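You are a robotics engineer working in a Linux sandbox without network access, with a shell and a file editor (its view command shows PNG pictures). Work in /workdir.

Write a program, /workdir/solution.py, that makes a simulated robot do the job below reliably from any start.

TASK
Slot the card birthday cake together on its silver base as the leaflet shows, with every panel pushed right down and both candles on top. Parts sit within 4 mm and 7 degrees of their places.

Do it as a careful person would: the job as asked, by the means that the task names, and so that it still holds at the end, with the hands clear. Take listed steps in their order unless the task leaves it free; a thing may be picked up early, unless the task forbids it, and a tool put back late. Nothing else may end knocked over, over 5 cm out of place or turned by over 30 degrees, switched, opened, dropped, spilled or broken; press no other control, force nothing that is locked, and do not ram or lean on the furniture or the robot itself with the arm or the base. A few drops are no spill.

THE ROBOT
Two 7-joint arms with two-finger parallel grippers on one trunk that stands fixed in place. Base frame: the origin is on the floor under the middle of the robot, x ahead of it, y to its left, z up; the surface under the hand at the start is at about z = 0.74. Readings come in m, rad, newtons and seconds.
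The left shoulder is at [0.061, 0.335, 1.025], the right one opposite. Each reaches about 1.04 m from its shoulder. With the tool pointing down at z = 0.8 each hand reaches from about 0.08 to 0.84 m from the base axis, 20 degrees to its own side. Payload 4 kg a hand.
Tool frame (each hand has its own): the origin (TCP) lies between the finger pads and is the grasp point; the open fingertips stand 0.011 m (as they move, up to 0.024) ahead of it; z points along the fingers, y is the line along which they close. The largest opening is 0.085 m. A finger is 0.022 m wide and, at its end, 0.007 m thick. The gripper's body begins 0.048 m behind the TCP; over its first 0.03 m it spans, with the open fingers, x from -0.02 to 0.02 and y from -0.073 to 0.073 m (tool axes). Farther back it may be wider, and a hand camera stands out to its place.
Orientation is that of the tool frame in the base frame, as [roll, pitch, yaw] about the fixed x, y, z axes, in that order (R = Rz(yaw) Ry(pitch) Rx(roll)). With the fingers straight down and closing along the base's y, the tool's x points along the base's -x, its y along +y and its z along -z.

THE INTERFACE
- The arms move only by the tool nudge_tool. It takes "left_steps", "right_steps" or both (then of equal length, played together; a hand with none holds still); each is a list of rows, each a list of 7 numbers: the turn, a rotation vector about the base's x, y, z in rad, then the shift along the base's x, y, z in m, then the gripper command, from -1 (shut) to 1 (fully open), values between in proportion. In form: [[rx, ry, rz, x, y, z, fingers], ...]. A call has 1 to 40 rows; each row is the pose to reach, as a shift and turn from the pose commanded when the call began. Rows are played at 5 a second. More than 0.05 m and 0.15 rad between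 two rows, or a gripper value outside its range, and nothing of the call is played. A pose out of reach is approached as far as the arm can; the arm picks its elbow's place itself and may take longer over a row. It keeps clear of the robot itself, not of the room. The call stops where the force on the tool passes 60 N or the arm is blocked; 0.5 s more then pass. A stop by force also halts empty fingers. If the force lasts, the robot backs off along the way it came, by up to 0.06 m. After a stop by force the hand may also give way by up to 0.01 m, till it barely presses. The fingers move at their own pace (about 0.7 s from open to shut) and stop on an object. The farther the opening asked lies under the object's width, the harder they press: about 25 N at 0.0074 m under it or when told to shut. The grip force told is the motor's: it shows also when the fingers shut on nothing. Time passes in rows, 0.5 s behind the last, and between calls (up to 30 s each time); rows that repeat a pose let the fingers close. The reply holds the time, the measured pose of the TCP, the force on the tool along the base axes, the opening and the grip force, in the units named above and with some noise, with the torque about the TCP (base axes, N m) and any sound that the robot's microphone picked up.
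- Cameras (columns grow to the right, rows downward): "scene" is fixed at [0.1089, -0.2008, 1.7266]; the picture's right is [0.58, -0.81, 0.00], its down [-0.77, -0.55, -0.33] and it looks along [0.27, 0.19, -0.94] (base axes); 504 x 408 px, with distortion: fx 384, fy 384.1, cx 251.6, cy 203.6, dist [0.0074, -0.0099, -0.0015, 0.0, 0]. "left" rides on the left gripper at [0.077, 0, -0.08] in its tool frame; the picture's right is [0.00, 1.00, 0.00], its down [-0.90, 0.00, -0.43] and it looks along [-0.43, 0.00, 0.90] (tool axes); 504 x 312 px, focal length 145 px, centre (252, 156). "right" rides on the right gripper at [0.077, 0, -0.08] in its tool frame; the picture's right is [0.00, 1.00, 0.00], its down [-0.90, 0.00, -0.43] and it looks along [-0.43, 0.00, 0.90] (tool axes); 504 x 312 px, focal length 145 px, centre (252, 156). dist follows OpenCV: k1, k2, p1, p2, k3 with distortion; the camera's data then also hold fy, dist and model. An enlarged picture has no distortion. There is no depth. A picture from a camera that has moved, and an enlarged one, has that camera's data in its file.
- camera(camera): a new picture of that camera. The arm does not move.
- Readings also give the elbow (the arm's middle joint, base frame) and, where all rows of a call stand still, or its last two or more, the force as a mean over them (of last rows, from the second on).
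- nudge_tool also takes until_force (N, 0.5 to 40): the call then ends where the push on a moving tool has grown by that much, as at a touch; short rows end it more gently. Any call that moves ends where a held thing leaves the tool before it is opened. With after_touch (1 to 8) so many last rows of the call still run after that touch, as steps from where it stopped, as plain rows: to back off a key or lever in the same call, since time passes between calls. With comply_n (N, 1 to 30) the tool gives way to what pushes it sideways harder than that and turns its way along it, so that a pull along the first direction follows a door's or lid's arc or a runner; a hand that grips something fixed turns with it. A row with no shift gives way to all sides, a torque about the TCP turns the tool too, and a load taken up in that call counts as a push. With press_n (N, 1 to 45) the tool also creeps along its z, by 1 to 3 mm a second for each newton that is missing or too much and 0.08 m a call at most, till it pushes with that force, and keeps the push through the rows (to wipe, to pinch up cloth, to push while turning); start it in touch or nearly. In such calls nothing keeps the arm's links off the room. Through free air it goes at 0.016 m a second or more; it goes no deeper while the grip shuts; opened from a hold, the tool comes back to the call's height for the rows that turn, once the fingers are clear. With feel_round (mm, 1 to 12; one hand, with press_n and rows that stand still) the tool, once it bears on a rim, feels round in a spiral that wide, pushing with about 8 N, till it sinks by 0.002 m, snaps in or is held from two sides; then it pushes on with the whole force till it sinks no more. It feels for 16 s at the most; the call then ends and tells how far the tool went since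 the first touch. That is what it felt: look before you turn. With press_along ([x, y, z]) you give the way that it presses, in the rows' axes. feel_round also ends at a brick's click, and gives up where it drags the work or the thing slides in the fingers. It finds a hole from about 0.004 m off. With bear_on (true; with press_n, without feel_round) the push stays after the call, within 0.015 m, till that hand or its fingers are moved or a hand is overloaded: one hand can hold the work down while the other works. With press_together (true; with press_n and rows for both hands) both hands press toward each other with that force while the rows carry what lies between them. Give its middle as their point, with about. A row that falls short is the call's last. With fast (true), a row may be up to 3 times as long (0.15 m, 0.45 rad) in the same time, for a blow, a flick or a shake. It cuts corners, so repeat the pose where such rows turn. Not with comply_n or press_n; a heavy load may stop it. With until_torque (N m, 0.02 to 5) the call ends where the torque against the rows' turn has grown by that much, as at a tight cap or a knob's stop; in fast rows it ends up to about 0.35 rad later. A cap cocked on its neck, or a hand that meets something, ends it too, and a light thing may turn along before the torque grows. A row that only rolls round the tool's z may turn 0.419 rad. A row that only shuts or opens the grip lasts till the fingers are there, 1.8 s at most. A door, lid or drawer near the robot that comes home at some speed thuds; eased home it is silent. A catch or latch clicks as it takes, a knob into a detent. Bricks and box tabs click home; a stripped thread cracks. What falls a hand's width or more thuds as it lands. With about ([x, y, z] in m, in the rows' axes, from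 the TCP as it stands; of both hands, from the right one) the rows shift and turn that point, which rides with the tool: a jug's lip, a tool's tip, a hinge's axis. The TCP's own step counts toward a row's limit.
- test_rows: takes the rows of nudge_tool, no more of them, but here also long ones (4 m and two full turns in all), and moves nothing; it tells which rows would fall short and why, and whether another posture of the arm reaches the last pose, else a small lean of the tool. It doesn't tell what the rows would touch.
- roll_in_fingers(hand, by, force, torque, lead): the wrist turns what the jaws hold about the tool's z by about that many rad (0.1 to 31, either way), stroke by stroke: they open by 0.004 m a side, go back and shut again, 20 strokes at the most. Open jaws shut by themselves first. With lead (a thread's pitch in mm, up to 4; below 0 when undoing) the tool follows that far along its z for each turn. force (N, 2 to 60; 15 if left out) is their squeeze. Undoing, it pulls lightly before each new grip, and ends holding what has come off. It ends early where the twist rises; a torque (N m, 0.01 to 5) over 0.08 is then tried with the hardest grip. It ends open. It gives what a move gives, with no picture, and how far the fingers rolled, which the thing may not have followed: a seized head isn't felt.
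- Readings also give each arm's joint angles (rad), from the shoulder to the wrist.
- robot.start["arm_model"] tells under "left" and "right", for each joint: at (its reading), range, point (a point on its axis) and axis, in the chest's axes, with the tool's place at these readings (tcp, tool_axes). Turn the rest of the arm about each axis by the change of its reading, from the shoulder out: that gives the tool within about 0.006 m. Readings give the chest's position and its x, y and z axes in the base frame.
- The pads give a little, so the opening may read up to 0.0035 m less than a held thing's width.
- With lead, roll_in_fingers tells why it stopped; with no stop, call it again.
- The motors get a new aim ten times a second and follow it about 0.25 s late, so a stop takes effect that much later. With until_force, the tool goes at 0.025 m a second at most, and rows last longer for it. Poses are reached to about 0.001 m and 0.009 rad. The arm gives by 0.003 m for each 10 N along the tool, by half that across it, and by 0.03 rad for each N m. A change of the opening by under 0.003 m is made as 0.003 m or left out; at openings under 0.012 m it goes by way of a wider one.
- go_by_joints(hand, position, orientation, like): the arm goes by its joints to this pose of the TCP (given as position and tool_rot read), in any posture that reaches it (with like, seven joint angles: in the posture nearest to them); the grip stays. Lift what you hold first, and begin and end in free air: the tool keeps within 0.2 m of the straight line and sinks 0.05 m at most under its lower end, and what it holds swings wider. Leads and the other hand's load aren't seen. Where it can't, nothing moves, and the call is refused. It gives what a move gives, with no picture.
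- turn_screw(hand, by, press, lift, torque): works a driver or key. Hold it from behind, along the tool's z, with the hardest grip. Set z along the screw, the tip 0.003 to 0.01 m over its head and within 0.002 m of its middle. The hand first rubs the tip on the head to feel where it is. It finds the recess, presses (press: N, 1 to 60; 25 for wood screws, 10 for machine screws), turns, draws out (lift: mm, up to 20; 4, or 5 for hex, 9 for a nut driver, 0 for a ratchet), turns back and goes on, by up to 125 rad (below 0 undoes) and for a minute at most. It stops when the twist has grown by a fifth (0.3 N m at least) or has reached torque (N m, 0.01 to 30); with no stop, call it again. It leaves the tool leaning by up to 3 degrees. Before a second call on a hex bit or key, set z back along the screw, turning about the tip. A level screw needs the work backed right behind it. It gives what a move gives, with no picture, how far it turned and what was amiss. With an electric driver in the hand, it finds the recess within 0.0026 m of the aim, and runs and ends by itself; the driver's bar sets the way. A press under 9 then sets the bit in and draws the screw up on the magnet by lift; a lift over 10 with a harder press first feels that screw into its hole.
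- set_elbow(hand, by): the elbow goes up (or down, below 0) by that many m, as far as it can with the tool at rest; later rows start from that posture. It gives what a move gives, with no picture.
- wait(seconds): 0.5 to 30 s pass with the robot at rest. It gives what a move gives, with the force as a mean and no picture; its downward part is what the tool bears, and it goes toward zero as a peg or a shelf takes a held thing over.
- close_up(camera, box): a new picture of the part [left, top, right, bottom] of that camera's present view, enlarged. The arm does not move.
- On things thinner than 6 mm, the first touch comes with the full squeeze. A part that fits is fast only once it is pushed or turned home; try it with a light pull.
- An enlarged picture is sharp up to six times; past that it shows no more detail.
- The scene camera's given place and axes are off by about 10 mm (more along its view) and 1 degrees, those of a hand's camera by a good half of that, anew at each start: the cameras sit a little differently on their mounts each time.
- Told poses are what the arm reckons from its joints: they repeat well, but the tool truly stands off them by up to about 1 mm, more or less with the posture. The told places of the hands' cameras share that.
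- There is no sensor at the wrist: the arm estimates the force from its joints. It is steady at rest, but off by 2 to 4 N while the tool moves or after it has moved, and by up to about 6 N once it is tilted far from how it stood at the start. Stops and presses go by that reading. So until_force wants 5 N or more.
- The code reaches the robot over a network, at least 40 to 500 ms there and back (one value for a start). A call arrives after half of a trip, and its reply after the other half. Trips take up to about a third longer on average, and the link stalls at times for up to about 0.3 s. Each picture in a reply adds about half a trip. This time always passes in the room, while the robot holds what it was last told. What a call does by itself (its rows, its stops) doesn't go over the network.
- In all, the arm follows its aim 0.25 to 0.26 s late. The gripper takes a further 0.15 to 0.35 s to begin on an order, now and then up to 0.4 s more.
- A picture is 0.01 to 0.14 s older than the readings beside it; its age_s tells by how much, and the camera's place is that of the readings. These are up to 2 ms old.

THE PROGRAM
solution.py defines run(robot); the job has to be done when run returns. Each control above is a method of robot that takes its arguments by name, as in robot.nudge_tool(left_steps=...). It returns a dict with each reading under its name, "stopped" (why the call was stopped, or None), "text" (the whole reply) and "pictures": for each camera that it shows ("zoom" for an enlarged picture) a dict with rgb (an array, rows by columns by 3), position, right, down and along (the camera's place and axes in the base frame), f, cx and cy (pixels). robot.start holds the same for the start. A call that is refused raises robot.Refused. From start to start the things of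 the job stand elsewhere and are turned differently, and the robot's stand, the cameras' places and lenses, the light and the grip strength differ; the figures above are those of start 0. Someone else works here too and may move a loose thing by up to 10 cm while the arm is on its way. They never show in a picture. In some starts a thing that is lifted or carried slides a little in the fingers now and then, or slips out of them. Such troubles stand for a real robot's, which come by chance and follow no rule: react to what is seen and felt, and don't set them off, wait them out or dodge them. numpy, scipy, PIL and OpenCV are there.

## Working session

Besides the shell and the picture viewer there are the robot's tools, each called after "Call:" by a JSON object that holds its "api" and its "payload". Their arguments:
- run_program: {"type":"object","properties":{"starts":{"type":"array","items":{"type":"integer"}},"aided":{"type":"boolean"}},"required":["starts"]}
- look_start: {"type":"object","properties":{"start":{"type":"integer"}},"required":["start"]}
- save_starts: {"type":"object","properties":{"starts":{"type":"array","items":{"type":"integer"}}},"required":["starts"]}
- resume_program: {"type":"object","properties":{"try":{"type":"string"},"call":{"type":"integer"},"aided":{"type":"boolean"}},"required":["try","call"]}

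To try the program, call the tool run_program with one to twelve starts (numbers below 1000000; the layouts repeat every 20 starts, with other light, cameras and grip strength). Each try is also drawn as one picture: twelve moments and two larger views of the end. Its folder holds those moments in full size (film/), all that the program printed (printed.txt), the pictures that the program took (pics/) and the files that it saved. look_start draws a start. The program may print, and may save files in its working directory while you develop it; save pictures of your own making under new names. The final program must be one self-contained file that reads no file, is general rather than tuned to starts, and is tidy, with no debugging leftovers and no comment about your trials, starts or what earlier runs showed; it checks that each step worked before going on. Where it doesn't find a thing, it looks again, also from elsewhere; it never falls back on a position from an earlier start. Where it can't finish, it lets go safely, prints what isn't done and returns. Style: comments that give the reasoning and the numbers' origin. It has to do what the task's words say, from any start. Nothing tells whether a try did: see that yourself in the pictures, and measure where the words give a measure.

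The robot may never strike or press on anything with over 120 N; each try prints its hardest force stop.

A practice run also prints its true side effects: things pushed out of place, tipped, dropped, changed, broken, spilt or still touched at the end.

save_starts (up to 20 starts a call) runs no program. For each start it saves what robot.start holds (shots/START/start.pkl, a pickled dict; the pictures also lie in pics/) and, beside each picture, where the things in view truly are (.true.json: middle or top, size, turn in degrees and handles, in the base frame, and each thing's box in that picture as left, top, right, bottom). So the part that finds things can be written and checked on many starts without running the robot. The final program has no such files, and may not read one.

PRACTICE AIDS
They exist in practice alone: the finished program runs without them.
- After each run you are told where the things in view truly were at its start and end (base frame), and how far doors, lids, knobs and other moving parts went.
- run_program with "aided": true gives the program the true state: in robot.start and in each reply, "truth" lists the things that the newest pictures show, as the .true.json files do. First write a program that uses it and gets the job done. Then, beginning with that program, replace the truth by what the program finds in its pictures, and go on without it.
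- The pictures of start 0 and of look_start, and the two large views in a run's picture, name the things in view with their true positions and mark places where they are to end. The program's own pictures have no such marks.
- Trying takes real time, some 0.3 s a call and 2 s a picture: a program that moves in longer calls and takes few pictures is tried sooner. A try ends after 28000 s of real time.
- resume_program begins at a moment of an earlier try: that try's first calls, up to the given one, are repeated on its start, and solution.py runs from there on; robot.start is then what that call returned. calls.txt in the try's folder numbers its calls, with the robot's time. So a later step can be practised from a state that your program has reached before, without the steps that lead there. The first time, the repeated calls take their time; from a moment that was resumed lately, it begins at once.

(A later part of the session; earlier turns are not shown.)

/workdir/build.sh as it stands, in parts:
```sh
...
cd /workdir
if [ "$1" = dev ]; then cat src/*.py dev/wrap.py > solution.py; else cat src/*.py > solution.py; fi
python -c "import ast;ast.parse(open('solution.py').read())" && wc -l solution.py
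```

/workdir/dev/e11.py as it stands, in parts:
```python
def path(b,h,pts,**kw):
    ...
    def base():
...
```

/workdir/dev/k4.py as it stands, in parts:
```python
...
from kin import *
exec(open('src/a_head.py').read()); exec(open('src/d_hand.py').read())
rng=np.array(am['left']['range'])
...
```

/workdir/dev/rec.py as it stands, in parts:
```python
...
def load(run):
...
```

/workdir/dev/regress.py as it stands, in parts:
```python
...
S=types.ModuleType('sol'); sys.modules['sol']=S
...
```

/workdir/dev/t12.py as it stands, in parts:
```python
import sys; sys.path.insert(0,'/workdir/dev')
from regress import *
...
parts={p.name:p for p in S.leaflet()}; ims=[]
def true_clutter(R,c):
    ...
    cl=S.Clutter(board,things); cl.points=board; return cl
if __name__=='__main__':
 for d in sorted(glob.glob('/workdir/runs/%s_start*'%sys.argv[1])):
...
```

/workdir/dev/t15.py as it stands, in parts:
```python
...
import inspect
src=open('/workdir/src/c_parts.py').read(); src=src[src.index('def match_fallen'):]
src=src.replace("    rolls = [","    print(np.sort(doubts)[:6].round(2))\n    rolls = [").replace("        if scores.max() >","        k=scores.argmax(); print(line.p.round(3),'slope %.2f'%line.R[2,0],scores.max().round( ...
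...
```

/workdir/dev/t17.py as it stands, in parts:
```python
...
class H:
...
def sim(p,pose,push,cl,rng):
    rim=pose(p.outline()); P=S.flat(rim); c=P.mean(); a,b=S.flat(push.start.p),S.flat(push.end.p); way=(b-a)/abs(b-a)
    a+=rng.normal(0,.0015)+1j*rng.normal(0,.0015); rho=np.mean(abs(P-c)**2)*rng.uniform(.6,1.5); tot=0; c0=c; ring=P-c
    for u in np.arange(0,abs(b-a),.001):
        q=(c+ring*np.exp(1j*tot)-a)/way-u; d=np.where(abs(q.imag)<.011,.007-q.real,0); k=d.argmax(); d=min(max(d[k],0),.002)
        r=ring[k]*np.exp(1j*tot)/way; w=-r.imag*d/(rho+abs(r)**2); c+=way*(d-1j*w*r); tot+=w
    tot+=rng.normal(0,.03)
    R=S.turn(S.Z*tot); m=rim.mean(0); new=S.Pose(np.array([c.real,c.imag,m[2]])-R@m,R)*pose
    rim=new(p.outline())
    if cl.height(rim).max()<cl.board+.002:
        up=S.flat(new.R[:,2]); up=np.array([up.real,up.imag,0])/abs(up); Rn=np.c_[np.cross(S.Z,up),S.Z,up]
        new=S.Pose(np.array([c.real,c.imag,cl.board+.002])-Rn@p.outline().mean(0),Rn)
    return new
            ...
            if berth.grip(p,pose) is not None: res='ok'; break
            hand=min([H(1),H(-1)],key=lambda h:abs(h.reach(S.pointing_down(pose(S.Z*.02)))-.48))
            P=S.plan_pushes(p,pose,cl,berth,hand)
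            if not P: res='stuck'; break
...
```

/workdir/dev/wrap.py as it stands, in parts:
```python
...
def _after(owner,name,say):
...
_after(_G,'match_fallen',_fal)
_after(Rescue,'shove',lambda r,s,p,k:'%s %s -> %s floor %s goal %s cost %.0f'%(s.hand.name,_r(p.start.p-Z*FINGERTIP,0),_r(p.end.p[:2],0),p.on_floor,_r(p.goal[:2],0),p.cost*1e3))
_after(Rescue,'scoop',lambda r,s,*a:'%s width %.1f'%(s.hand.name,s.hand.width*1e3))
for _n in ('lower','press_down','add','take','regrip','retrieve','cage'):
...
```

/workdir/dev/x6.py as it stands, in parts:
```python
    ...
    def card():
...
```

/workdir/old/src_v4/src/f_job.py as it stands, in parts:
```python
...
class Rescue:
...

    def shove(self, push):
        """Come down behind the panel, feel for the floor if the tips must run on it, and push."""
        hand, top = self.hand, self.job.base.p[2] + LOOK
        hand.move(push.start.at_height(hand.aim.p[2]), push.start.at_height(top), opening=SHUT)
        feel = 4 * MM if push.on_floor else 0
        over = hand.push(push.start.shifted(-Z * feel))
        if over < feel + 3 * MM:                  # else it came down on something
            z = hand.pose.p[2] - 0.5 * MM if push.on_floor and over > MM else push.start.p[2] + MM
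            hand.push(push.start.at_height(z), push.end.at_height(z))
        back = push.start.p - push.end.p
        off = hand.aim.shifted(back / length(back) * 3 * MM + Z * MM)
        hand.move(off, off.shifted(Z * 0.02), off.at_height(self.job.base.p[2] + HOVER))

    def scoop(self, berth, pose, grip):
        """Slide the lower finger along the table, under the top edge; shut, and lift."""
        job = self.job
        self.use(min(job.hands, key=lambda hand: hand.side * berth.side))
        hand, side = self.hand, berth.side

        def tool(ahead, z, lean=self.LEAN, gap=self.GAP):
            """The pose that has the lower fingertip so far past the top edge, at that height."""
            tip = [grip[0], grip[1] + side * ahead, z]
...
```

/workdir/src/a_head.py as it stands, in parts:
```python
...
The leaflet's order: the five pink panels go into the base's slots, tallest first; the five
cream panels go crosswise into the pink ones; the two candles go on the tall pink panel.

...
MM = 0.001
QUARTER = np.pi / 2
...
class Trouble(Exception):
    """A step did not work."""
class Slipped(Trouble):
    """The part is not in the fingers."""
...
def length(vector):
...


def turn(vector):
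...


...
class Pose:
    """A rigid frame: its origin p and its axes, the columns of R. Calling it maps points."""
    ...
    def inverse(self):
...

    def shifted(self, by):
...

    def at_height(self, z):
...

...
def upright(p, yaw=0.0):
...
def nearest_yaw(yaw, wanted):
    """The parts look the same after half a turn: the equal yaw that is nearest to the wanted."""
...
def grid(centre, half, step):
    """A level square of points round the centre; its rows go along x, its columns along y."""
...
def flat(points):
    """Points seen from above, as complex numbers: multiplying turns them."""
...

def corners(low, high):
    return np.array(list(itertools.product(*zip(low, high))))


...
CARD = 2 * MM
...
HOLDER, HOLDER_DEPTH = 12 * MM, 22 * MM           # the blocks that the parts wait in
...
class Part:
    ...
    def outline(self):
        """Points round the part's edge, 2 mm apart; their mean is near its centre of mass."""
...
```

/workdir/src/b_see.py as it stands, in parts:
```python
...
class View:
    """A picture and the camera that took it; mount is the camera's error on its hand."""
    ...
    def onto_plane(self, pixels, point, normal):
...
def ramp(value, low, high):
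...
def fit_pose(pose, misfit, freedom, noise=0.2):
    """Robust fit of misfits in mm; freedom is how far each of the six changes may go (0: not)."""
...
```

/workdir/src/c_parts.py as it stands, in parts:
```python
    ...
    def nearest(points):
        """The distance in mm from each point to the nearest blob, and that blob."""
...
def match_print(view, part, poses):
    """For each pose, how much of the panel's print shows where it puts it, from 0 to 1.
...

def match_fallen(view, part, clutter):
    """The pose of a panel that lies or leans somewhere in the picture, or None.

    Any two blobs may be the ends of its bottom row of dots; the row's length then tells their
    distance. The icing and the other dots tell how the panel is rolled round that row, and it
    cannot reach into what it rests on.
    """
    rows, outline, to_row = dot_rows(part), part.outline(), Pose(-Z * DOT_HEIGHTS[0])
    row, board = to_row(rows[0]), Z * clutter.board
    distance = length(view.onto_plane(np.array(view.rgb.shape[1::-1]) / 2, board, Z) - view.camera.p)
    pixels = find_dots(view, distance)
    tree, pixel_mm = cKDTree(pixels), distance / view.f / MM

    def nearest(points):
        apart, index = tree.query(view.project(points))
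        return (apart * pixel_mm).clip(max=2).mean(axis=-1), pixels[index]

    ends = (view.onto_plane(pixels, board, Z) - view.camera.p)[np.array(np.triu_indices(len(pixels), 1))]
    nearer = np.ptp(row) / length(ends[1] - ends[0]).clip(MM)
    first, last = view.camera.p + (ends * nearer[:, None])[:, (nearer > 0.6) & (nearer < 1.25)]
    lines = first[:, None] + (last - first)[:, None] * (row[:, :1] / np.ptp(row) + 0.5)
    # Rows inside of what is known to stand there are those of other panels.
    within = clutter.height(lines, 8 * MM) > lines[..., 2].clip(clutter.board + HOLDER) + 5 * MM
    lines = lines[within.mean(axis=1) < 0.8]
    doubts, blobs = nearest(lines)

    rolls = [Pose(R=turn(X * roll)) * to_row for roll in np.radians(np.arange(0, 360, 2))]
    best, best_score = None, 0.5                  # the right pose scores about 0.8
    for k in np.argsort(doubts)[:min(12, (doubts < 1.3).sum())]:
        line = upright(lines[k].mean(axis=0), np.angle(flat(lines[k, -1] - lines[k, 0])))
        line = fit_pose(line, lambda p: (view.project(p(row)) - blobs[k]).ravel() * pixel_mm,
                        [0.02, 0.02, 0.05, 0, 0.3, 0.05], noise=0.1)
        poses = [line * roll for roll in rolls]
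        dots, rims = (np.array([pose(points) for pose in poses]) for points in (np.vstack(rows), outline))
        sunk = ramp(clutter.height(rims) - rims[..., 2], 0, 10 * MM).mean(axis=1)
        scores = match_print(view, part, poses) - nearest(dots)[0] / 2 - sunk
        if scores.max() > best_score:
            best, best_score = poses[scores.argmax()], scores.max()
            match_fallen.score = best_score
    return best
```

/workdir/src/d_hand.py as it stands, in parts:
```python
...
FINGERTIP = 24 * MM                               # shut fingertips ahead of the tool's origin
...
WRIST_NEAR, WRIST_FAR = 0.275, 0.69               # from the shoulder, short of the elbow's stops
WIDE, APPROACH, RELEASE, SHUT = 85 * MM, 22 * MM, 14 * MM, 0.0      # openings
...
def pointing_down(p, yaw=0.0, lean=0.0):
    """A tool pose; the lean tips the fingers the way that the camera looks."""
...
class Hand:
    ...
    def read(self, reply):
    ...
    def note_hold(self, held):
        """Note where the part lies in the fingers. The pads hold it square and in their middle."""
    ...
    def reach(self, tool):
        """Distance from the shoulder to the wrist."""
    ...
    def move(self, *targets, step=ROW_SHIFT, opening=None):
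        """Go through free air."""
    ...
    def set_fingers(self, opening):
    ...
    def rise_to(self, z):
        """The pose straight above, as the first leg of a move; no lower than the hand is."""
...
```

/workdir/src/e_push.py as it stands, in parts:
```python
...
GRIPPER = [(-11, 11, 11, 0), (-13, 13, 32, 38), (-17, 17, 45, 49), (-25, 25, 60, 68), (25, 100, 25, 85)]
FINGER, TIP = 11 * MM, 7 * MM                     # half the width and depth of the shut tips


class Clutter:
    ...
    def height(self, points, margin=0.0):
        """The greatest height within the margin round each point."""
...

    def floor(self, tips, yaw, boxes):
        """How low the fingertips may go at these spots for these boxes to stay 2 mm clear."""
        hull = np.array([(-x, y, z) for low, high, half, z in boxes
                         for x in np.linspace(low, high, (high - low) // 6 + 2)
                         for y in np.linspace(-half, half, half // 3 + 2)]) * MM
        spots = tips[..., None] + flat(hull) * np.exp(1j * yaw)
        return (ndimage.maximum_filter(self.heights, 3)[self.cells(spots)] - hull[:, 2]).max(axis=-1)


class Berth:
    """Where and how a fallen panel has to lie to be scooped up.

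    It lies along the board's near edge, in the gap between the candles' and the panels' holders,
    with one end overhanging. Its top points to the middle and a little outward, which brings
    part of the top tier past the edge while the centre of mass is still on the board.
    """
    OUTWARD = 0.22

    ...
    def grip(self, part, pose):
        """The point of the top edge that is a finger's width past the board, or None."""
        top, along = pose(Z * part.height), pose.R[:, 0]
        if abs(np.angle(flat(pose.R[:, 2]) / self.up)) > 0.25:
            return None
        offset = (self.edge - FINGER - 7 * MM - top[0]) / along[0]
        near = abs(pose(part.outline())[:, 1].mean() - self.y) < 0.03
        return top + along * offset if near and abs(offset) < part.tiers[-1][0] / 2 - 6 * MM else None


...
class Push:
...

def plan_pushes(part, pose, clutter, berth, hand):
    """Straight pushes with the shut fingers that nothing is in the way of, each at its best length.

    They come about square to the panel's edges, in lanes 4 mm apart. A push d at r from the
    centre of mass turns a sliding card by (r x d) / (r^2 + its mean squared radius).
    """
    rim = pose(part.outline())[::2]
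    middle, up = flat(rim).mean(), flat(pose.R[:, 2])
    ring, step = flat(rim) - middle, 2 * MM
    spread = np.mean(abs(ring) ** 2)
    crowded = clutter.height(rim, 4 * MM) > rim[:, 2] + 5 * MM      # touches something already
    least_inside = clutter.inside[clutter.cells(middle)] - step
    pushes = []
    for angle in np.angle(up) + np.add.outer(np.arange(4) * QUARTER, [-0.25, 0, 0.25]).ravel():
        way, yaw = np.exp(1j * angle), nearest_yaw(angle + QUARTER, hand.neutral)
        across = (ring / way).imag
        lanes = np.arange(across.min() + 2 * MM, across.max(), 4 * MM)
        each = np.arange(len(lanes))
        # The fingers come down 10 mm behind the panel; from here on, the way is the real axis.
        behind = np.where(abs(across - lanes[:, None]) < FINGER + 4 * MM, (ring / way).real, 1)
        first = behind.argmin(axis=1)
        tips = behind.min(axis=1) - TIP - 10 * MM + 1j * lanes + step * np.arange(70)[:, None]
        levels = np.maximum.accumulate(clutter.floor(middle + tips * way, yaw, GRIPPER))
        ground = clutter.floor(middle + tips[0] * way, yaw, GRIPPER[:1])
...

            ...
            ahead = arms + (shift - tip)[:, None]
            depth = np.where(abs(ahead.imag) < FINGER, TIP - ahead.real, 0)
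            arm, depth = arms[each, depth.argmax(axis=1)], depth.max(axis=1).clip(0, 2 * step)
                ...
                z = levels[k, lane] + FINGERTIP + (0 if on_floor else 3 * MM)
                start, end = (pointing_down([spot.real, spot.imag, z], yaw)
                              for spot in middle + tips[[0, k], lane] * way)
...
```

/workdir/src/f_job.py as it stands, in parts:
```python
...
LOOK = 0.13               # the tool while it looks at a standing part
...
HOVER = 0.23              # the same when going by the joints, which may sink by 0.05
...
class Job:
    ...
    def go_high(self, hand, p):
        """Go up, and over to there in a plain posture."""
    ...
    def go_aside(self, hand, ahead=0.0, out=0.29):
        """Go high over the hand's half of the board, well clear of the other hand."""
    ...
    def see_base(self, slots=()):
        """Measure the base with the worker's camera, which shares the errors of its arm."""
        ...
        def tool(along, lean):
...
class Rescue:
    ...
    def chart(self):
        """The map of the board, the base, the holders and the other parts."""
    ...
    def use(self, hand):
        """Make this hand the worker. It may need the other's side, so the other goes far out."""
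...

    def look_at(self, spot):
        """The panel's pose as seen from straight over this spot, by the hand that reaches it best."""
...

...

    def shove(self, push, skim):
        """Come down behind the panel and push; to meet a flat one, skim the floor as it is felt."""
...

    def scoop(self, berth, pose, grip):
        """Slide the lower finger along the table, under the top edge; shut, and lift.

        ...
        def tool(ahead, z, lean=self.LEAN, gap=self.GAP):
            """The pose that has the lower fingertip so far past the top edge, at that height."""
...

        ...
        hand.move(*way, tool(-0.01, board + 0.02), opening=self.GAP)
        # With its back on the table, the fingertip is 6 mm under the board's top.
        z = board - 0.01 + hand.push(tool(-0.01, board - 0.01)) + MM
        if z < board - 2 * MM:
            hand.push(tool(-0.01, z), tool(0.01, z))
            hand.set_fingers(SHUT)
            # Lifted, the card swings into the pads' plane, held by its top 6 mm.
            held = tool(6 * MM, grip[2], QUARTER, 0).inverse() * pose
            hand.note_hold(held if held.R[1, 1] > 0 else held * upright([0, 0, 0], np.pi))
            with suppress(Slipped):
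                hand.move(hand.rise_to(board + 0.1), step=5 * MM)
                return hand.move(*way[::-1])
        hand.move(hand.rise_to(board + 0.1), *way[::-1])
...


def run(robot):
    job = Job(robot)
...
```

View /workdir/view/a.png

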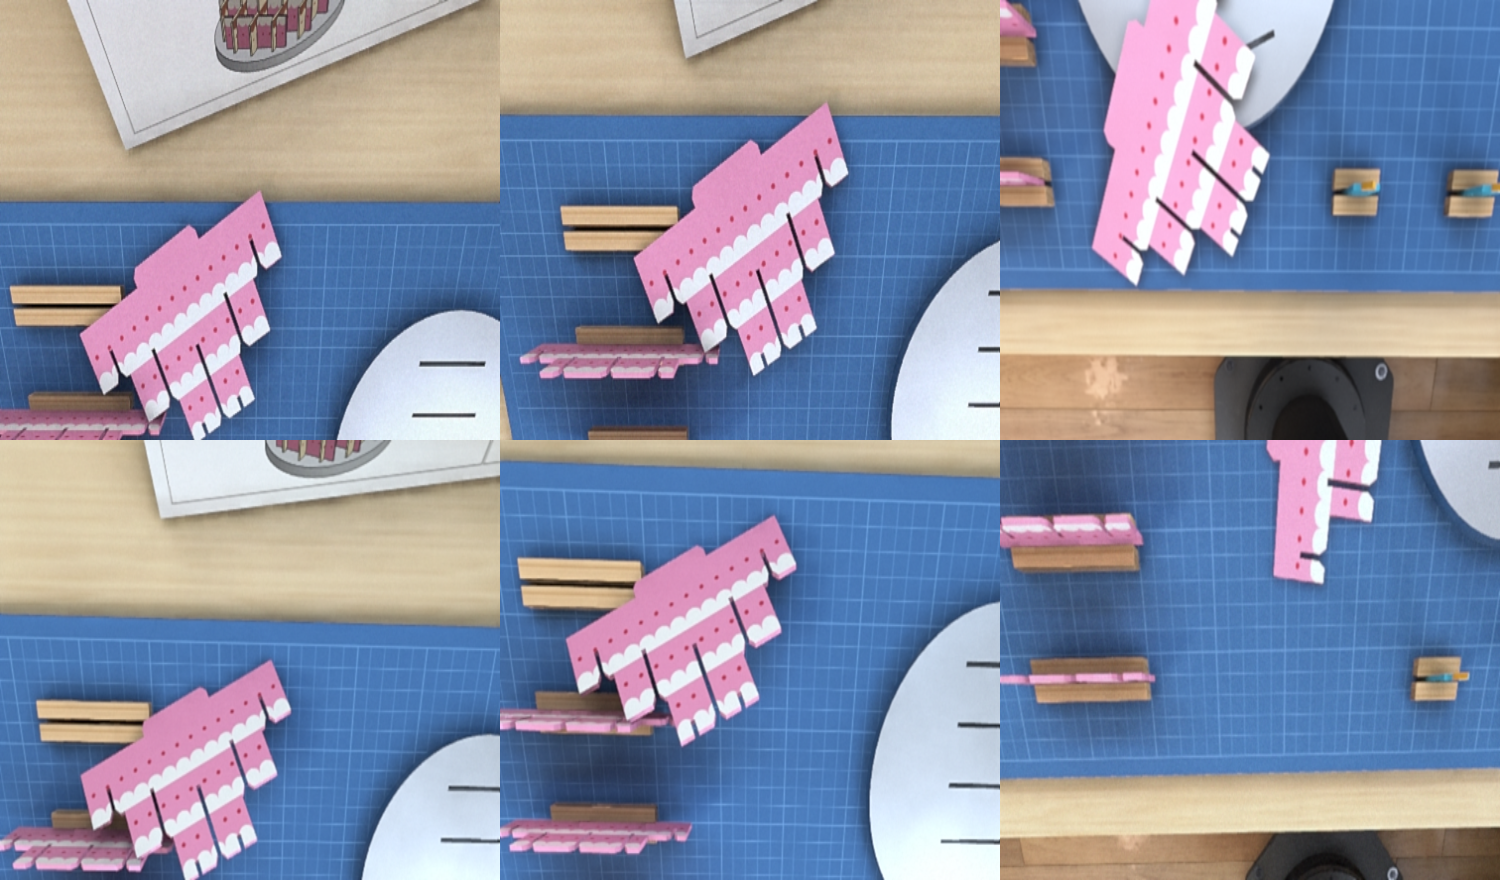

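```bash
cd /workdir && cat > dev/t19.py <<'E'
import sys; sys.path.insert(0,'/workdir/dev')
from t12 import *
import re
def case(run,i,name):
    R=load(run); log=open(f'/workdir/runs/{run}/log.txt').read()
    B=[t for t in R[i][2]['truth']+R[0][2]['truth'] if 'slotted' in t['name']][0]['centre']; B0=[t for t in R[0][2]['truth'] if 'slotted' in t['name']][0]['centre']
    cl=true_clutter(R,dict(base=[B0[0],B0[1],.762],part=name))
    return S.View(pic(R,i)),parts[name],cl
if __name__=='__main__':
  for run,i in (('040_start11',65),('040_start11',67),('040_start12',62),('040_start12',64)):
    view,part,clutter=case(run,i,'tall pink panel')
    src=''.join(open('/workdir/src/c_parts.py').read().split('def match_fallen')[1:])
    src=src.replace("    rolls = [","    print(len(pixels),len(lines),np.sort(doubts)[:5].round(2),pixel_mm)\n    rolls = [").replace("        if scores.max()","        j=scores.argmax(); print('  ',doubts[k].round(2),match_print(view,part,poses)[j].round(2),nearest(dots)[0][j].round(2),sunk[j].round(2),line.p.round(3))\n        if scores.max()")
    exec('def match_fallen'+src,S.__dict__)
    print(run,i,S.match_fallen(view,part,clutter))
E
python dev/t19.py
```

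```text
111 2380 [0.89 1.1  1.15 1.24 1.32] 0.8435009129626713
   0.89 0.24 1.34 0.04 [0.522 0.123 0.772]
   1.1 0.14 1.41 0.0 [0.525 0.18  0.787]
   1.15 0.22 1.44 0.01 [0.513 0.141 0.774]
   1.24 0.23 1.42 0.0 [0.491 0.156 0.769]
040_start11 65 None
102 1494 [0.79 1.01 1.35 1.37 1.38] 0.8439913711470797
   0.79 0.19 1.19 0.01 [0.524 0.121 0.765]
   1.01 0.16 1.53 0.0 [0.524 0.182 0.779]
040_start11 67 None
68 437 [0.98 1.11 1.23 1.29 1.3 ] 0.7606714643735182
   0.98 0.26 1.46 0.01 [0.539 0.378 0.779]
   1.11 0.19 1.49 0.05 [0.564 0.407 0.773]
   1.23 0.23 1.52 0.03 [0.562 0.35  0.766]
   1.29 0.67 1.43 0.37 [0.589 0.341 0.751]
   1.3 0.58 1.51 0.3 [0.586 0.35  0.757]
040_start12 62 None
73 683 [1.2  1.31 1.32 1.44 1.46] 0.759964046576048
   1.2 0.12 1.51 0.04 [0.561 0.36  0.763]
040_start12 64 None
```

```bash
cd /workdir && python - <<'E'
s=open('src/c_parts.py').read()
a=s.index("    ends = (view.onto_plane"); b=s.index("        line = fit_pose(line")
s=s[:a]+'''    # A row that slopes has its ends at different distances: ratios 3 % apart cover 35 degrees.
    rays = view.onto_plane(pixels, board, Z) - view.camera.p
    first, last = (rays[k, None] for k in np.triu_indices(len(pixels), 1))
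    last = last * 1.03 ** np.arange(-10, 11)[:, None]
    nearer = np.ptp(row) / length(last - first).clip(MM)[..., None]
    first, last = view.camera.p + first * nearer, view.camera.p + last * nearer
    lowest = np.minimum(first, last)[..., 2] - clutter.board
    first, last = (end[(lowest > -0.03) & (lowest < 0.09)] for end in (first, last))
    lines = first[:, None] + (last - first)[:, None] * (row[:, :1] / np.ptp(row) + 0.5)
    # Rows inside of what is known to stand there are those of other panels.
    within = clutter.height(lines, 8 * MM) > lines[..., 2].clip(clutter.board + HOLDER) + 5 * MM
    lines = lines[within.mean(axis=1) < 0.8]
    doubts, blobs = nearest(lines)
    order = np.argsort(doubts)[:(doubts < 1.3).sum()]
    # The best slope of each pair is enough.
    _, firsts = np.unique(blobs[order][:, [0, -1]].reshape(-1, 4), axis=0, return_index=True)

    rolls = [Pose(R=turn(X * roll)) * to_row for roll in np.radians(np.arange(0, 360, 2))]
    best, best_score = None, 0.5                  # the right pose scores about 0.8
    for k in order[np.sort(firsts)[:12]]:
        way = (lines[k, -1] - lines[k, 0]) / np.ptp(row)
        line = upright(lines[k].mean(axis=0), np.angle(flat(way))) * Pose(R=turn(-Y * np.arcsin(way[2])))
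'''+s[b:]
open('src/c_parts.py','w').write(s)
E
python dev/t19.py; python dev/t12.py 032 | awk '{print}' | cut -c1-140; cat dev/t16.py | head -20
```

```text
111 34982 [0.15 0.62 0.85 0.85 0.86] 0.8435009129626713
   0.15 0.87 0.09 0.0 [0.558 0.116 0.776]
   0.85 0.2 1.35 0.01 [0.504 0.152 0.816]
   0.85 0.17 1.61 0.0 [0.529 0.169 0.788]
   0.89 0.24 1.34 0.04 [0.522 0.123 0.772]
   0.89 0.23 1.42 0.0 [0.491 0.156 0.769]
   0.99 0.23 1.49 0.0 [0.497 0.164 0.823]
   1.02 0.14 1.41 0.0 [0.525 0.18  0.787]
   1.03 0.22 1.44 0.01 [0.513 0.141 0.774]
   1.03 0.18 1.23 0.0 [0.518 0.131 0.781]
   1.07 0.76 1.4 0.0 [0.553 0.124 0.781]
   1.09 0.7 1.43 0.15 [0.562 0.108 0.769]
   1.12 0.2 1.44 0.0 [0.554 0.171 0.809]
040_start11 65 <sol.Pose object at 0x7fc85e12acf0>
102 22544 [0.13 0.68 0.79 0.82 0.85] 0.8439913711470797
   0.13 0.88 0.14 0.0 [0.558 0.116 0.775]
   0.79 0.19 1.19 0.01 [0.524 0.121 0.765]
   0.82 0.18 1.09 0.0 [0.519 0.131 0.773]
   0.85 0.16 1.6 0.0 [0.529 0.169 0.797]
   1.01 0.16 1.53 0.0 [0.524 0.182 0.779]
   1.01 0.29 1.49 0.0 [0.525 0.121 0.802]
   1.09 0.62 1.52 0.15 [0.554 0.126 0.762]
   1.1 0.77 1.48 0.0 [0.561 0.108 0.785]
   1.11 0.3 1.37 0.07 [0.499 0.196 0.808]
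   1.13 0.15 1.4 0.06 [0.514 0.14  0.767]
   1.16 0.28 1.6 0.0 [0.535 0.156 0.828]
   1.17 0.14 1.53 0.13 [0.519 0.13  0.763]
040_start11 67 <sol.Pose object at 0x7fc85e142150>
68 6417 [0.1  0.64 0.75 0.89 0.94] 0.7606714643735182
   0.1 0.85 0.19 0.27 [0.59  0.341 0.757]
   0.89 0.17 1.27 0.05 [0.568 0.398 0.773]
   0.94 0.17 1.27 0.05 [0.568 0.398 0.773]
   0.98 0.26 1.46 0.01 [0.539 0.378 0.779]
   1.01 0.3 1.5 0.11 [0.572 0.386 0.777]
   1.05 0.55 1.51 0.25 [0.586 0.35  0.76 ]
   1.07 0.67 1.51 0.31 [0.59  0.341 0.756]
   1.07 0.21 1.05 0.03 [0.562 0.351 0.769]
   1.09 0.32 1.45 0.02 [0.575 0.382 0.792]
   1.11 0.19 1.49 0.05 [0.564 0.407 0.773]
   1.14 0.13 1.55 0.0 [0.565 0.405 0.775]
   1.16 0.57 1.53 0.03 [0.587 0.352 0.815]
040_start12 62 None
73 9066 [0.12 0.65 0.74 0.74 0.85] 0.759964046576048
   0.12 0.84 0.24 0.27 [0.59  0.34  0.757]
   0.74 0.2 1.11 0.11 [0.564 0.349 0.77 ]
   1.06 0.12 1.51 0.04 [0.561 0.36  0.763]
   1.09 0.54 1.34 0.37 [0.587 0.351 0.752]
   1.09 0.47 1.43 0.26 [0.592 0.33  0.764]
   1.19 0.55 1.51 0.4 [0.582 0.354 0.773]
   1.2 0.54 1.56 0.1 [0.577 0.353 0.806]
   1.22 0.42 1.5 0.13 [0.588 0.33  0.785]
   1.22 0.52 1.56 0.3 [0.591 0.32  0.79 ]
   1.23 0.51 1.6 0.12 [0.58  0.346 0.8  ]
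   1.23 0.35 1.48 0.14 [0.567 0.338 0.786]
   1.24 0.39 1.54 0.08 [0.584 0.338 0.792]
040_start12 64 None
032_start0 medium pink panel 41 None 0.8s
032_start0 medium pink panel 43 None 0.6s
032_start0 medium pink panel 45 None 0.7s
032_start0 medium cream panel 63 err [ 1.7 -1.1  0.6] tilt 90 (90) icing 0.86 score 0.81 0.6s
032_start0 medium cream panel 65 err [ 1.1 -0.5  1.2] tilt 90 (90) icing 0.85 score 0.80 0.7s
032_start0 medium cream panel 67 err [ 1.7 -1.5 -0.1] tilt 90 (90) icing 0.88 score 0.83 0.6s
032_start1 low pink panel 41 err [-0.4 -0.5  1.7] tilt 82 (90) icing 0.89 score 0.85 0.3s
032_start1 low pink panel 43 err [-0.7  0.5  3.1] tilt 86 (90) icing 0.88 score 0.84 0.4s
032_start1 low pink panel 45 err [-0.2 -0.4  1.3] tilt 84 (90) icing 0.88 score 0.84 0.4s
032_start1 medium cream panel 63 err [-0.4  0.6  0.8] tilt 90 (90) icing 0.84 score 0.78 0.4s
032_start1 medium cream panel 65 err [-0.6  0.6  0.8] tilt 90 (90) icing 0.85 score 0.79 0.4s
032_start1 medium cream panel 67 err [-0.5  0.4  1.1] tilt 90 (90) icing 0.85 score 0.79 0.3s
032_start2 medium pink panel 41 None 0.1s
032_start2 medium pink panel 43 None 0.4s
032_start2 medium pink panel 45 None 0.2s
032_start2 tall cream panel 63 err [ 0.5 -0.5  1.2] tilt 106 (106) icing 0.87 score 0.82 0.3s
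032_start2 tall cream panel 65 err [ 0.5 -0.5  1.1] tilt 106 (106) icing 0.86 score 0.77 0.6s
032_start2 tall cream panel 67 err [ 0.4 -0.5  1. ] tilt 106 (106) icing 0.86 score 0.81 0.6s
032_start3 medium pink panel 41 err [ 0.6 -0.6  1.6] tilt 72 (73) icing 0.91 score 0.84 0.6s
032_start3 medium pink panel 43 err [ 0.3 -0.6  1.7] tilt 72 (73) icing 0.90 score 0.81 0.6s
032_start3 medium pink panel 45 err [ 0.9 -0.6  2.1] tilt 72 (73) icing 0.90 score 0.83 0.7s
032_start3 tall cream panel 63 err [ 0.8 -0.9  1.7] tilt 48 (48) icing 0.85 score 0.80 0.5s
032_start3 tall cream panel 65 err [ 0.8 -1.1  1.8] tilt 48 (48) icing 0.84 score 0.78 0.4s
032_start3 tall cream panel 67 err [ 0.8 -1.   2. ] tilt 48 (48) icing 0.85 score 0.78 0.4s
032_start4 tall pink panel 41 err [-1.8 -0.6  1.5] tilt 90 (90) icing 0.91 score 0.86 0.3s
032_start4 tall pink panel 43 err [-2.2 -1.   1.1] tilt 90 (90) icing 0.91 score 0.85 0.4s
032_start4 tall pink panel 45 err [-1.4 -0.6  1.5] tilt 90 (90) icing 0.90 score 0.85 0.4s
032_start4 low cream panel 65 err [-0.9  0.6  2.2] tilt 70 (90) icing 0.84 score 0.81 0.3s
032_start4 low cream panel 67 err [-0.9  0.2  1.9] tilt 88 (90) icing 0.86 score 0.83 0.3s
032_start4 low cream panel 69 err [-1.1  0.5  2. ] tilt 94 (90) icing 0.86 score 0.82 0.3s
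032_start5 low pink panel 41 err [10.2 25.9 34.3] tilt 100 (90) icing 0.78 score 0.55 0.3s
032_start5 low pink panel 43 err [-0.4 -1.1  0.8] tilt 82 (90) icing 0.90 score 0.80 0.4s
032_start5 low pink panel 45 err [ 10.7 -20.5  55. ] tilt 113 (90) icing 0.90 score 0.78 0.3s
032_start5 medium cream panel 63 err [-0.7 -0.9  2.2] tilt 88 (90) icing 0.88 score 0.82 0.5s
032_start5 medium cream panel 65 err [-0.7 -1.2  1. ] tilt 90 (90) icing 0.88 score 0.80 0.4s
032_start5 medium cream panel 67 err [-0.7 -0.8  1.8] tilt 90 (90) icing 0.88 score 0.82 0.5s
032_start6 medium pink panel 41 err [-1.8  1.   2.1] tilt 54 (54) icing 0.88 score 0.84 0.5s
032_start6 medium pink panel 43 err [-1.9  1.1  1.8] tilt 54 (54) icing 0.89 score 0.83 0.9s
032_start6 medium pink panel 45 err [-1.5  1.2  2.7] tilt 54 (54) icing 0.87 score 0.82 0.5s
032_start6 low cream panel 63 err [-1.2 -0.1  2.7] tilt 62 (64) icing 0.82 score 0.80 0.3s
032_start6 low cream panel 65 err [-0.9  0.5  3.4] tilt 62 (64) icing 0.81 score 0.78 0.3s
032_start6 low cream panel 67 err [-1.1 -0.1  2. ] tilt 60 (64) icing 0.84 score 0.82 0.3s
032_start7 low pink panel 41 None 0.3s
032_start7 low pink panel 43 None 0.1s
032_start7 low pink panel 45 None 0.1s
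032_start7 low cream panel 63 err [-0.1 -0.5  2.6] tilt 60 (62) icing 0.83 score 0.80 0.3s
032_start7 low cream panel 65 err [ 0.2 -0.5  2.7] tilt 60 (62) icing 0.83 score 0.81 0.3s
032_start7 low cream panel 67 err [-0.5 -0.6  2.8] tilt 56 (62) icing 0.84 score 0.82 0.3s
# false positives: every picture with every other part; and zooms from normal runs
import sys; sys.path.insert(0,'/workdir/dev')
from t12 import *
for d in sorted(glob.glob('/workdir/runs/032_start*')):
    run=os.path.basename(d); R=load(run)
    for c in pickle.load(open(d+'/fell.pkl','rb')):
        cl=true_clutter(R,c)
        for p in parts.values():
            if not p.tiers or p.name==c['part']: continue
            for i in c['idx']:
                v=S.View(pic(R,i),S.Pose(*c['mount'])); r=S.match_fallen(v,p,cl)
                if r and S.length(r(S.Z*.02)-c['t']['centre'])>.06: print(run,c['part'],i,'as',p.name,'%.2f'%S.match_fallen.score,(r.p-c['base']).round(3),'tilt %.0f'%np.degrees(np.arccos(r.R[2,2])))
```

```bash
cd /workdir && tail -4 runs/040_start4/log.txt | cut -c1-150; python - <<'E'
s=open('src/c_parts.py').read()
s=s.replace('''        sunk = ramp(clutter.height(rims) - rims[..., 2], 0, 10 * MM).mean(axis=1)
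        scores = match_print(view, part, poses) - nearest(dots)[0] / 2 - sunk
''','''        gaps = rims[..., 2] - clutter.height(rims)
        sunk, afloat = ramp(-gaps, 0, 10 * MM).mean(axis=1), ramp(gaps.min(axis=1), 5 * MM, 40 * MM)
        scores = match_print(view, part, poses) - nearest(dots)[0] / 2 - sunk - afloat
''').replace('''and it
    cannot reach into what it rests on.''','''and it
    can neither reach into what it rests on nor float over it.''')
open('src/c_parts.py','w').write(s)

s=open('src/e_push.py').read()
s=s.replace('''FINGER, TIP = 11 * MM, 7 * MM                     # half the width and depth of the shut tips
''','''FINGER_X, FINGER_Y = 11 * MM, 7 * MM              # half the size of the shut tips


def hull(boxes):
    """Points all over the boxes' undersides, in the tool's axes from the fingertips."""
    return np.array([(x, y, -z) for low, high, half, z in boxes
                     for x in np.linspace(low, high, (high - low) // 6 + 2)
                     for y in np.linspace(-half, half, half // 3 + 2)]) * MM
''')
a=s.index('    def floor(self'); b=s.index('class Berth')
s=s[:a]+'''    def floor(self, tips, yaw, boxes):
        """How low the fingertips may go at these spots for these boxes to stay 2 mm clear."""
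        points = pointing_down(tips[..., None, None].real * X + tips[..., None, None].imag * Y, yaw)(hull(boxes))
        return (self.height(points, 2 * MM) - points[..., 2]).max(axis=-1)


'''+s[b:]
s=s.replace('''        points = pointing_down(tips[..., None, None].real * X + tips[..., None, None].imag * Y, yaw)(hull(boxes))
''','''        points = pointing_down([0, 0, 0], yaw)(hull(boxes)) + unflat(tips)[..., None, :]
''')
s=s.replace("self.edge - FINGER - 7 * MM","self.edge - FINGER_X - 7 * MM")
s=s.replace('''def plan_pushes(part, pose, clutter, berth, hand):
    """Straight pushes with the shut fingers that nothing is in the way of, each at its best length.

    They come about square to the panel's edges, in lanes 4 mm apart. A push d at r from the
    centre of mass turns a sliding card by (r x d) / (r^2 + its mean squared radius).
    """''','''def plan_pinches(part, pose, clutter):
    """Free tool poses round the top edge of a leaning panel, each with the panel's place in it.

    The tool may stand up to 35 degrees steeper than the panel, which swings into line as it is
    lifted. The open fingers take 11 mm more room on each side.
    """
    pose = pose * upright([0, 0, 0], 0 if pose.R[0, 0] < 0 else np.pi)
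    boxes = [(low, high, half + 11, z) for low, high, half, z in GRIPPER]
    swept = np.vstack([hull(boxes) - Z * back for back in (0, 0.015, 0.03)])
    end = part.tiers[-1][0] / 2 - FINGER_X
    for steeper, along in itertools.product((0, 0.2, 0.4, 0.6), (0, end, -end)):
        square = pointing_down([along, 0, part.height - 12 * MM])
        tips = pose * square * Pose(R=turn(X * steeper * np.sign(pose.R[2, 1]) * -1))
        points = tips(swept)
        if -tips.R[2, 2] > np.cos(0.5) and (points[:, 2] > clutter.height(points, 4 * MM)).all():
            back = Pose(-Z * FINGERTIP)
            yield tips * back, (square * back).inverse()


def plan_pushes(part, pose, clutter, berth):
    """Straight pushes with the shut fingers that nothing is in the way of, each at its best length.

    The fingers' narrow sides push, as their rounded backs would climb on the card. They come
    about square to its edges, in lanes 4 mm apart. A push d at r from the centre of mass turns
    a sliding card by (r x d) / (r^2 + its mean squared radius).
    """''')
s=s.replace("nearest_yaw(angle + QUARTER, hand.neutral)","nearest_yaw(angle, np.pi)")
s=s.replace("< FINGER + 4 * MM","< FINGER_Y + 4 * MM").replace("- TIP - 10 * MM","- FINGER_X - 8 * MM").replace("come down 10 mm","come down 8 mm").replace("abs(ahead.imag) < FINGER, TIP - ahead.real","abs(ahead.imag) < FINGER_Y, FINGER_X - ahead.real")
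a=s.index("                start, end = (pointing_down([spot.real")
s=s[:a]+'''                start, end = (pointing_down(unflat(spot) + Z * z, yaw)
                              for spot in middle + tips[[0, k], lane] * way)
                pushes.append(Push(costs[k, lane], start, end, on_floor, unflat(goals[k][lane])))
    return pushes


'''
open('src/e_push.py','w').write(s)

s=open('src/a_head.py').read()
s=s.replace('''def corners(''','''def unflat(spots):
    return np.stack([spots.real, spots.imag, 0 * spots.real], axis=-1)


def corners(''')
open('src/a_head.py','w').write(s)

s=open('src/f_job.py').read()
a=s.index('    def look_at(self, spot):'); b=s.index('    def shove(self')
s=s[:a]+'''    def reaching(self, *tools):
        """The hand that reaches all these poses, the nearer one if both do, or None."""
        for hand in sorted(self.job.hands, key=lambda hand: hand.reach(tools[0])):
            if all(WRIST_NEAR < hand.reach(tool) < WRIST_FAR for tool in tools):
                return hand
        return None

    def middle(self, pose):
        return pose(self.part.outline()).mean(axis=0)

    def look(self, spot):
        """The panel's pose if it lies within about 0.04 m of this spot, or None."""
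        box = np.r_[spot[:2], self.clutter.board] + corners([-0.11, -0.11, 0], [0.11, 0.11, 0])
        return match_fallen(self.hand.look(box), self.part, self.clutter)

    def look_from_above(self, spot):
        self.use(max(self.job.hands, key=lambda hand: hand.side * spot[1]))
        over = pointing_down(spot, self.hand.neutral) * Pose(-self.hand.camera.p)
        try:
            self.job.go_high(self.hand, over.at_height(self.job.base.p[2] + HOVER).p)
        except self.job.robot.Refused:            # too near the trunk
            return None
        return self.look(spot)

    def search(self, near, radius):
        """The fallen panel's pose, or None. The steps let one picture or another show all of it."""
        spots = near + grid([0, 0, 0], radius, 0.06).reshape(-1, 3) * [1, 1.5, 1]
        spots = spots[(length(spots - near) < radius) & (self.clutter.height(spots, 0.02) >= self.clutter.board)]
        for spot in sorted(spots, key=lambda spot: length(spot - near)):
            pose = self.look_from_above(spot)
            if pose and abs(flat(self.middle(pose) - spot)) > 0.03:
                # Seen aslant, a single row of dots does not tell standing from leaning.
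                sure = len(self.part.tiers) > 1
                pose = self.look_from_above(self.middle(pose)) or (pose if sure else None)
            if pose:
                return pose if pose.R[2, 2] < np.cos(0.1) else None
        return None

    def pick_up(self, pose):
        """Take the panel where it leans, or push it to its berth, looking after each push."""
        job = self.job
        berth = Berth(job.board, job.base, 1 if self.middle(pose)[1] > job.base.p[1] else -1)
        duds = []                 # where the fingers came down since the panel last moved
        for _ in range(30):
            spot, grip = self.middle(pose), berth.grip(self.part, pose)
            pinches = [pinch for pinch in plan_pinches(self.part, pose, self.clutter)
                       if self.reaching(pinch[0])]
            if not duds and (pinches or grip is not None):
                if self.pinch(*pinches[0]) if pinches else self.scoop(berth, pose, grip):
                    return
                seen, tried = None, spot
            else:
                pushes = [push for push in plan_pushes(self.part, pose, self.clutter, berth)
                          if self.reaching(push.start, push.end)]
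                if not pushes:
                    break
                push = min(pushes, key=lambda push: (
                    sum(length(push.start.p - dud) < 0.015 for dud in duds), push.cost))
                self.shove(push)
                spot, tried = push.goal, push.start.p
                seen = self.look(spot) if len(self.part.tiers) > 1 else None
            before, pose = pose, seen or self.search(spot, 0.19)
            if pose is None:
                raise Slipped("it is out of sight")
            moved = length(pose(self.part.outline()) - before(self.part.outline())).mean()
            duds = [] if moved > 4 * MM else duds + [tried]
        raise Trouble(f"the fallen {self.part.name} could not be picked up")

    def lift(self, held, *way):
        """Shut the fingers and lift the panel, gently while it swings in; True if they hold it."""
        hand = self.hand
        hand.set_fingers(SHUT)
        hand.note_hold(held if held.R[1, 1] > 0 else held * upright([0, 0, 0], np.pi))
        with suppress(Slipped):
            hand.move(hand.aim.shifted(Z * 0.1), step=5 * MM)
            hand.move(*way)
            return True
        hand.move(hand.rise_to(self.clutter.board + 0.1), *way)
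        return False

    def pinch(self, tool, held):
        """Bring the open fingers round the top edge of a leaning panel, and take it."""
        self.use(self.reaching(tool))
        hand, near = self.hand, tool * Pose(-Z * 0.03)
        high = pointing_down(near.p, tool.yaw + np.pi).at_height(self.job.base.p[2] + HOVER)
        self.job.go_aside(hand)
        hand.move(high, near.at_height(self.job.base.p[2] + LOOK), opening=APPROACH)
        hand.push(near, tool)
        if length(hand.pose.p - tool.p) < 4 * MM:
            return self.lift(held, high)
        hand.move(hand.aim * Pose(-Z * 0.02), hand.rise_to(high.p[2]), high)
        return False

'''+s[b:]
a=s.index('    def shove(self'); b=s.index('    def scoop(self')
s=s[:a]+'''    def shove(self, push):
        """Come down behind the panel and push; to meet a flat one, skim the floor as it is felt."""
        job = self.job
        self.use(self.reaching(push.start, push.end))
        hand, z = self.hand, push.start.p[2] + MM
        job.go_aside(hand)
        hand.move(*(push.start.at_height(job.base.p[2] + up) for up in (HOVER, LOOK)), opening=SHUT)
        feel = 4 * MM if push.on_floor else 0
        over = hand.push(push.start.shifted(-Z * feel))
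        if over < feel + 3 * MM:                  # else it came down on something
            if push.on_floor and over > MM:
                z = hand.pose.p[2] + CARD / 2
            hand.push(push.start.at_height(z), push.start.at_height(z), push.end.at_height(z))
        back = push.start.p - push.end.p
        off = hand.aim.shifted(back / length(back) * 3 * MM + Z * MM)
        hand.move(off, off.shifted(Z * 0.02), off.at_height(job.base.p[2] + HOVER))
        with suppress(Trouble):                   # the panel may have pushed the base along
            job.see_base()
        self.clutter = self.chart()

'''+s[b:]
a=s.index("        # With its back on the table"); b=s.index('def run(robot)')
s=s[:a]+'''        # With its back on the table, the fingertip is 6 mm under the board's top.
        z = board - 0.02 + hand.push(tool(-0.01, board - 0.02)) + MM
        if z > board - 2 * MM:
            hand.move(*way[::-1])
            return False
        hand.push(tool(-0.01, z), tool(0.01, z))
        # Lifted, the card swings into the pads' plane, held by its top 6 mm.
        return self.lift(tool(6 * MM, grip[2], QUARTER, 0).inverse() * pose, *way[1::-1])


'''+s[b:]
open('src/f_job.py','w').write(s)

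s=open('dev/t17.py').read()
s=s.replace("S.plan_pushes(p,pose,cl,berth,hand)","[q for q in S.plan_pushes(p,pose,cl,berth) if any(all(S.WRIST_NEAR<h.reach(t)<S.WRIST_FAR for t in (q.start,q.end)) for h in (H(1),H(-1)))]")
s=s.replace("abs(q.imag)<.011,.007-q.real","abs(q.imag)<.007,.011-q.real").replace("            hand=min([H(1)","            if n==0: print('   tilt %.0f pinches'%np.degrees(np.arccos(pose.R[2,2])),[round(np.degrees(np.arccos(-t.R[2,2]))) for t,_ in S.plan_pinches(p,pose,cl)])\n            hand=min([H(1)")
open('dev/t17.py','w').write(s)
s=open('dev/wrap.py').read()
s=s.replace("lambda r,s,p,k:'%s %s -> %s floor","lambda r,s,p:'%s %s -> %s floor").replace("_after(Rescue,'scoop',lambda r,s,*a:'%s width %.1f'%(s.hand.name,s.hand.width*1e3))","for _n in ('scoop','pinch'): _after(Rescue,_n,lambda r,s,*a:'%s %s width %.1f'%(r,s.hand.name,s.hand.width*1e3))")
open('dev/wrap.py','w').write(s)
E
./build.sh; python dev/t17.py;  python dev/t12.py 032 | grep -E "low pink|low cream" | cut -c1-140
```

```text
 141.8 #66 track_base moved [-3.33, 1.0] yaw -0.35 err [-1.0, 0.2, 0.3] tyaw -85.0 ttilt 0 
 141.8 REFUSED go_by_joints it found no way there; nothing moved
 145.1 #68 unwind right off [-0.0, 0.2, 0.0] q [0.766, 0.166, 0.347, 1.63, -0.061, 1.358, -0.415] 
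 147.4 #69 unwind left off [-0.0, -0.5, 0.4] q [-0.457, 0.103, -0.199, 1.7, 0.024, 1.342, 0.25] 
1613 solution.py
   tilt 90 pinches []
032_start0 medium cream panel ok 5 0.8s
   tilt 86 pinches []
032_start1 low pink panel ok 3 0.6s
   tilt 90 pinches []
032_start1 medium cream panel ok 3 0.8s
   tilt 106 pinches []
032_start2 tall cream panel ok 12 0.9s
   tilt 72 pinches []
032_start3 medium pink panel ok 3 0.7s
   tilt 48 pinches []
032_start3 tall cream panel ok 11 0.9s
   tilt 90 pinches []
032_start4 tall pink panel ok 13 0.8s
   tilt 88 pinches []
032_start4 low cream panel ok 2 0.5s
   tilt 82 pinches []
032_start5 low pink panel ok 3 0.5s
   tilt 90 pinches []
032_start5 medium cream panel too many 29 0.7s
   tilt 54 pinches []
032_start6 medium pink panel ok 18 0.6s
   tilt 62 pinches []
032_start6 low cream panel ok 2 0.4s
   tilt 60 pinches []
032_start7 low cream panel ok 2 0.4s
032_start1 low pink panel 41 err [-0.4 -0.5  1.7] tilt 82 (90) icing 0.89 score 0.85 0.3s
032_start1 low pink panel 43 err [-0.7  0.5  3.1] tilt 86 (90) icing 0.88 score 0.84 0.3s
032_start1 low pink panel 45 err [-0.2 -0.4  1.3] tilt 84 (90) icing 0.88 score 0.84 0.3s
032_start4 low cream panel 65 err [-0.9  0.6  1.5] tilt 96 (90) icing 0.84 score 0.81 0.3s
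032_start4 low cream panel 67 err [-0.9  0.2  1.9] tilt 88 (90) icing 0.86 score 0.83 0.3s
032_start4 low cream panel 69 err [-1.1  0.5  2. ] tilt 94 (90) icing 0.86 score 0.82 0.3s
032_start5 low pink panel 41 err [10.2 25.9 34.3] tilt 100 (90) icing 0.78 score 0.55 0.2s
032_start5 low pink panel 43 err [-0.4 -1.1  0.8] tilt 82 (90) icing 0.90 score 0.80 0.3s
032_start5 low pink panel 45 err [ 0.1 -0.8  2.7] tilt 104 (90) icing 0.91 score 0.72 0.2s
032_start6 low cream panel 63 err [-1.2 -0.1  2.7] tilt 62 (64) icing 0.82 score 0.80 0.3s
032_start6 low cream panel 65 err [-0.9  0.5  3.4] tilt 62 (64) icing 0.81 score 0.78 0.2s
032_start6 low cream panel 67 err [-1.1 -0.1  2. ] tilt 60 (64) icing 0.84 score 0.82 0.3s
032_start7 low pink panel 41 None 0.2s
032_start7 low pink panel 43 None 0.1s
032_start7 low pink panel 45 None 0.1s
032_start7 low cream panel 63 err [-0.1 -0.5  2.6] tilt 60 (62) icing 0.83 score 0.80 0.3s
032_start7 low cream panel 65 err [ 0.2 -0.5  2.7] tilt 60 (62) icing 0.83 score 0.81 0.3s
032_start7 low cream panel 67 err [-0.5 -0.6  2.8] tilt 56 (62) icing 0.84 score 0.82 0.3s
```

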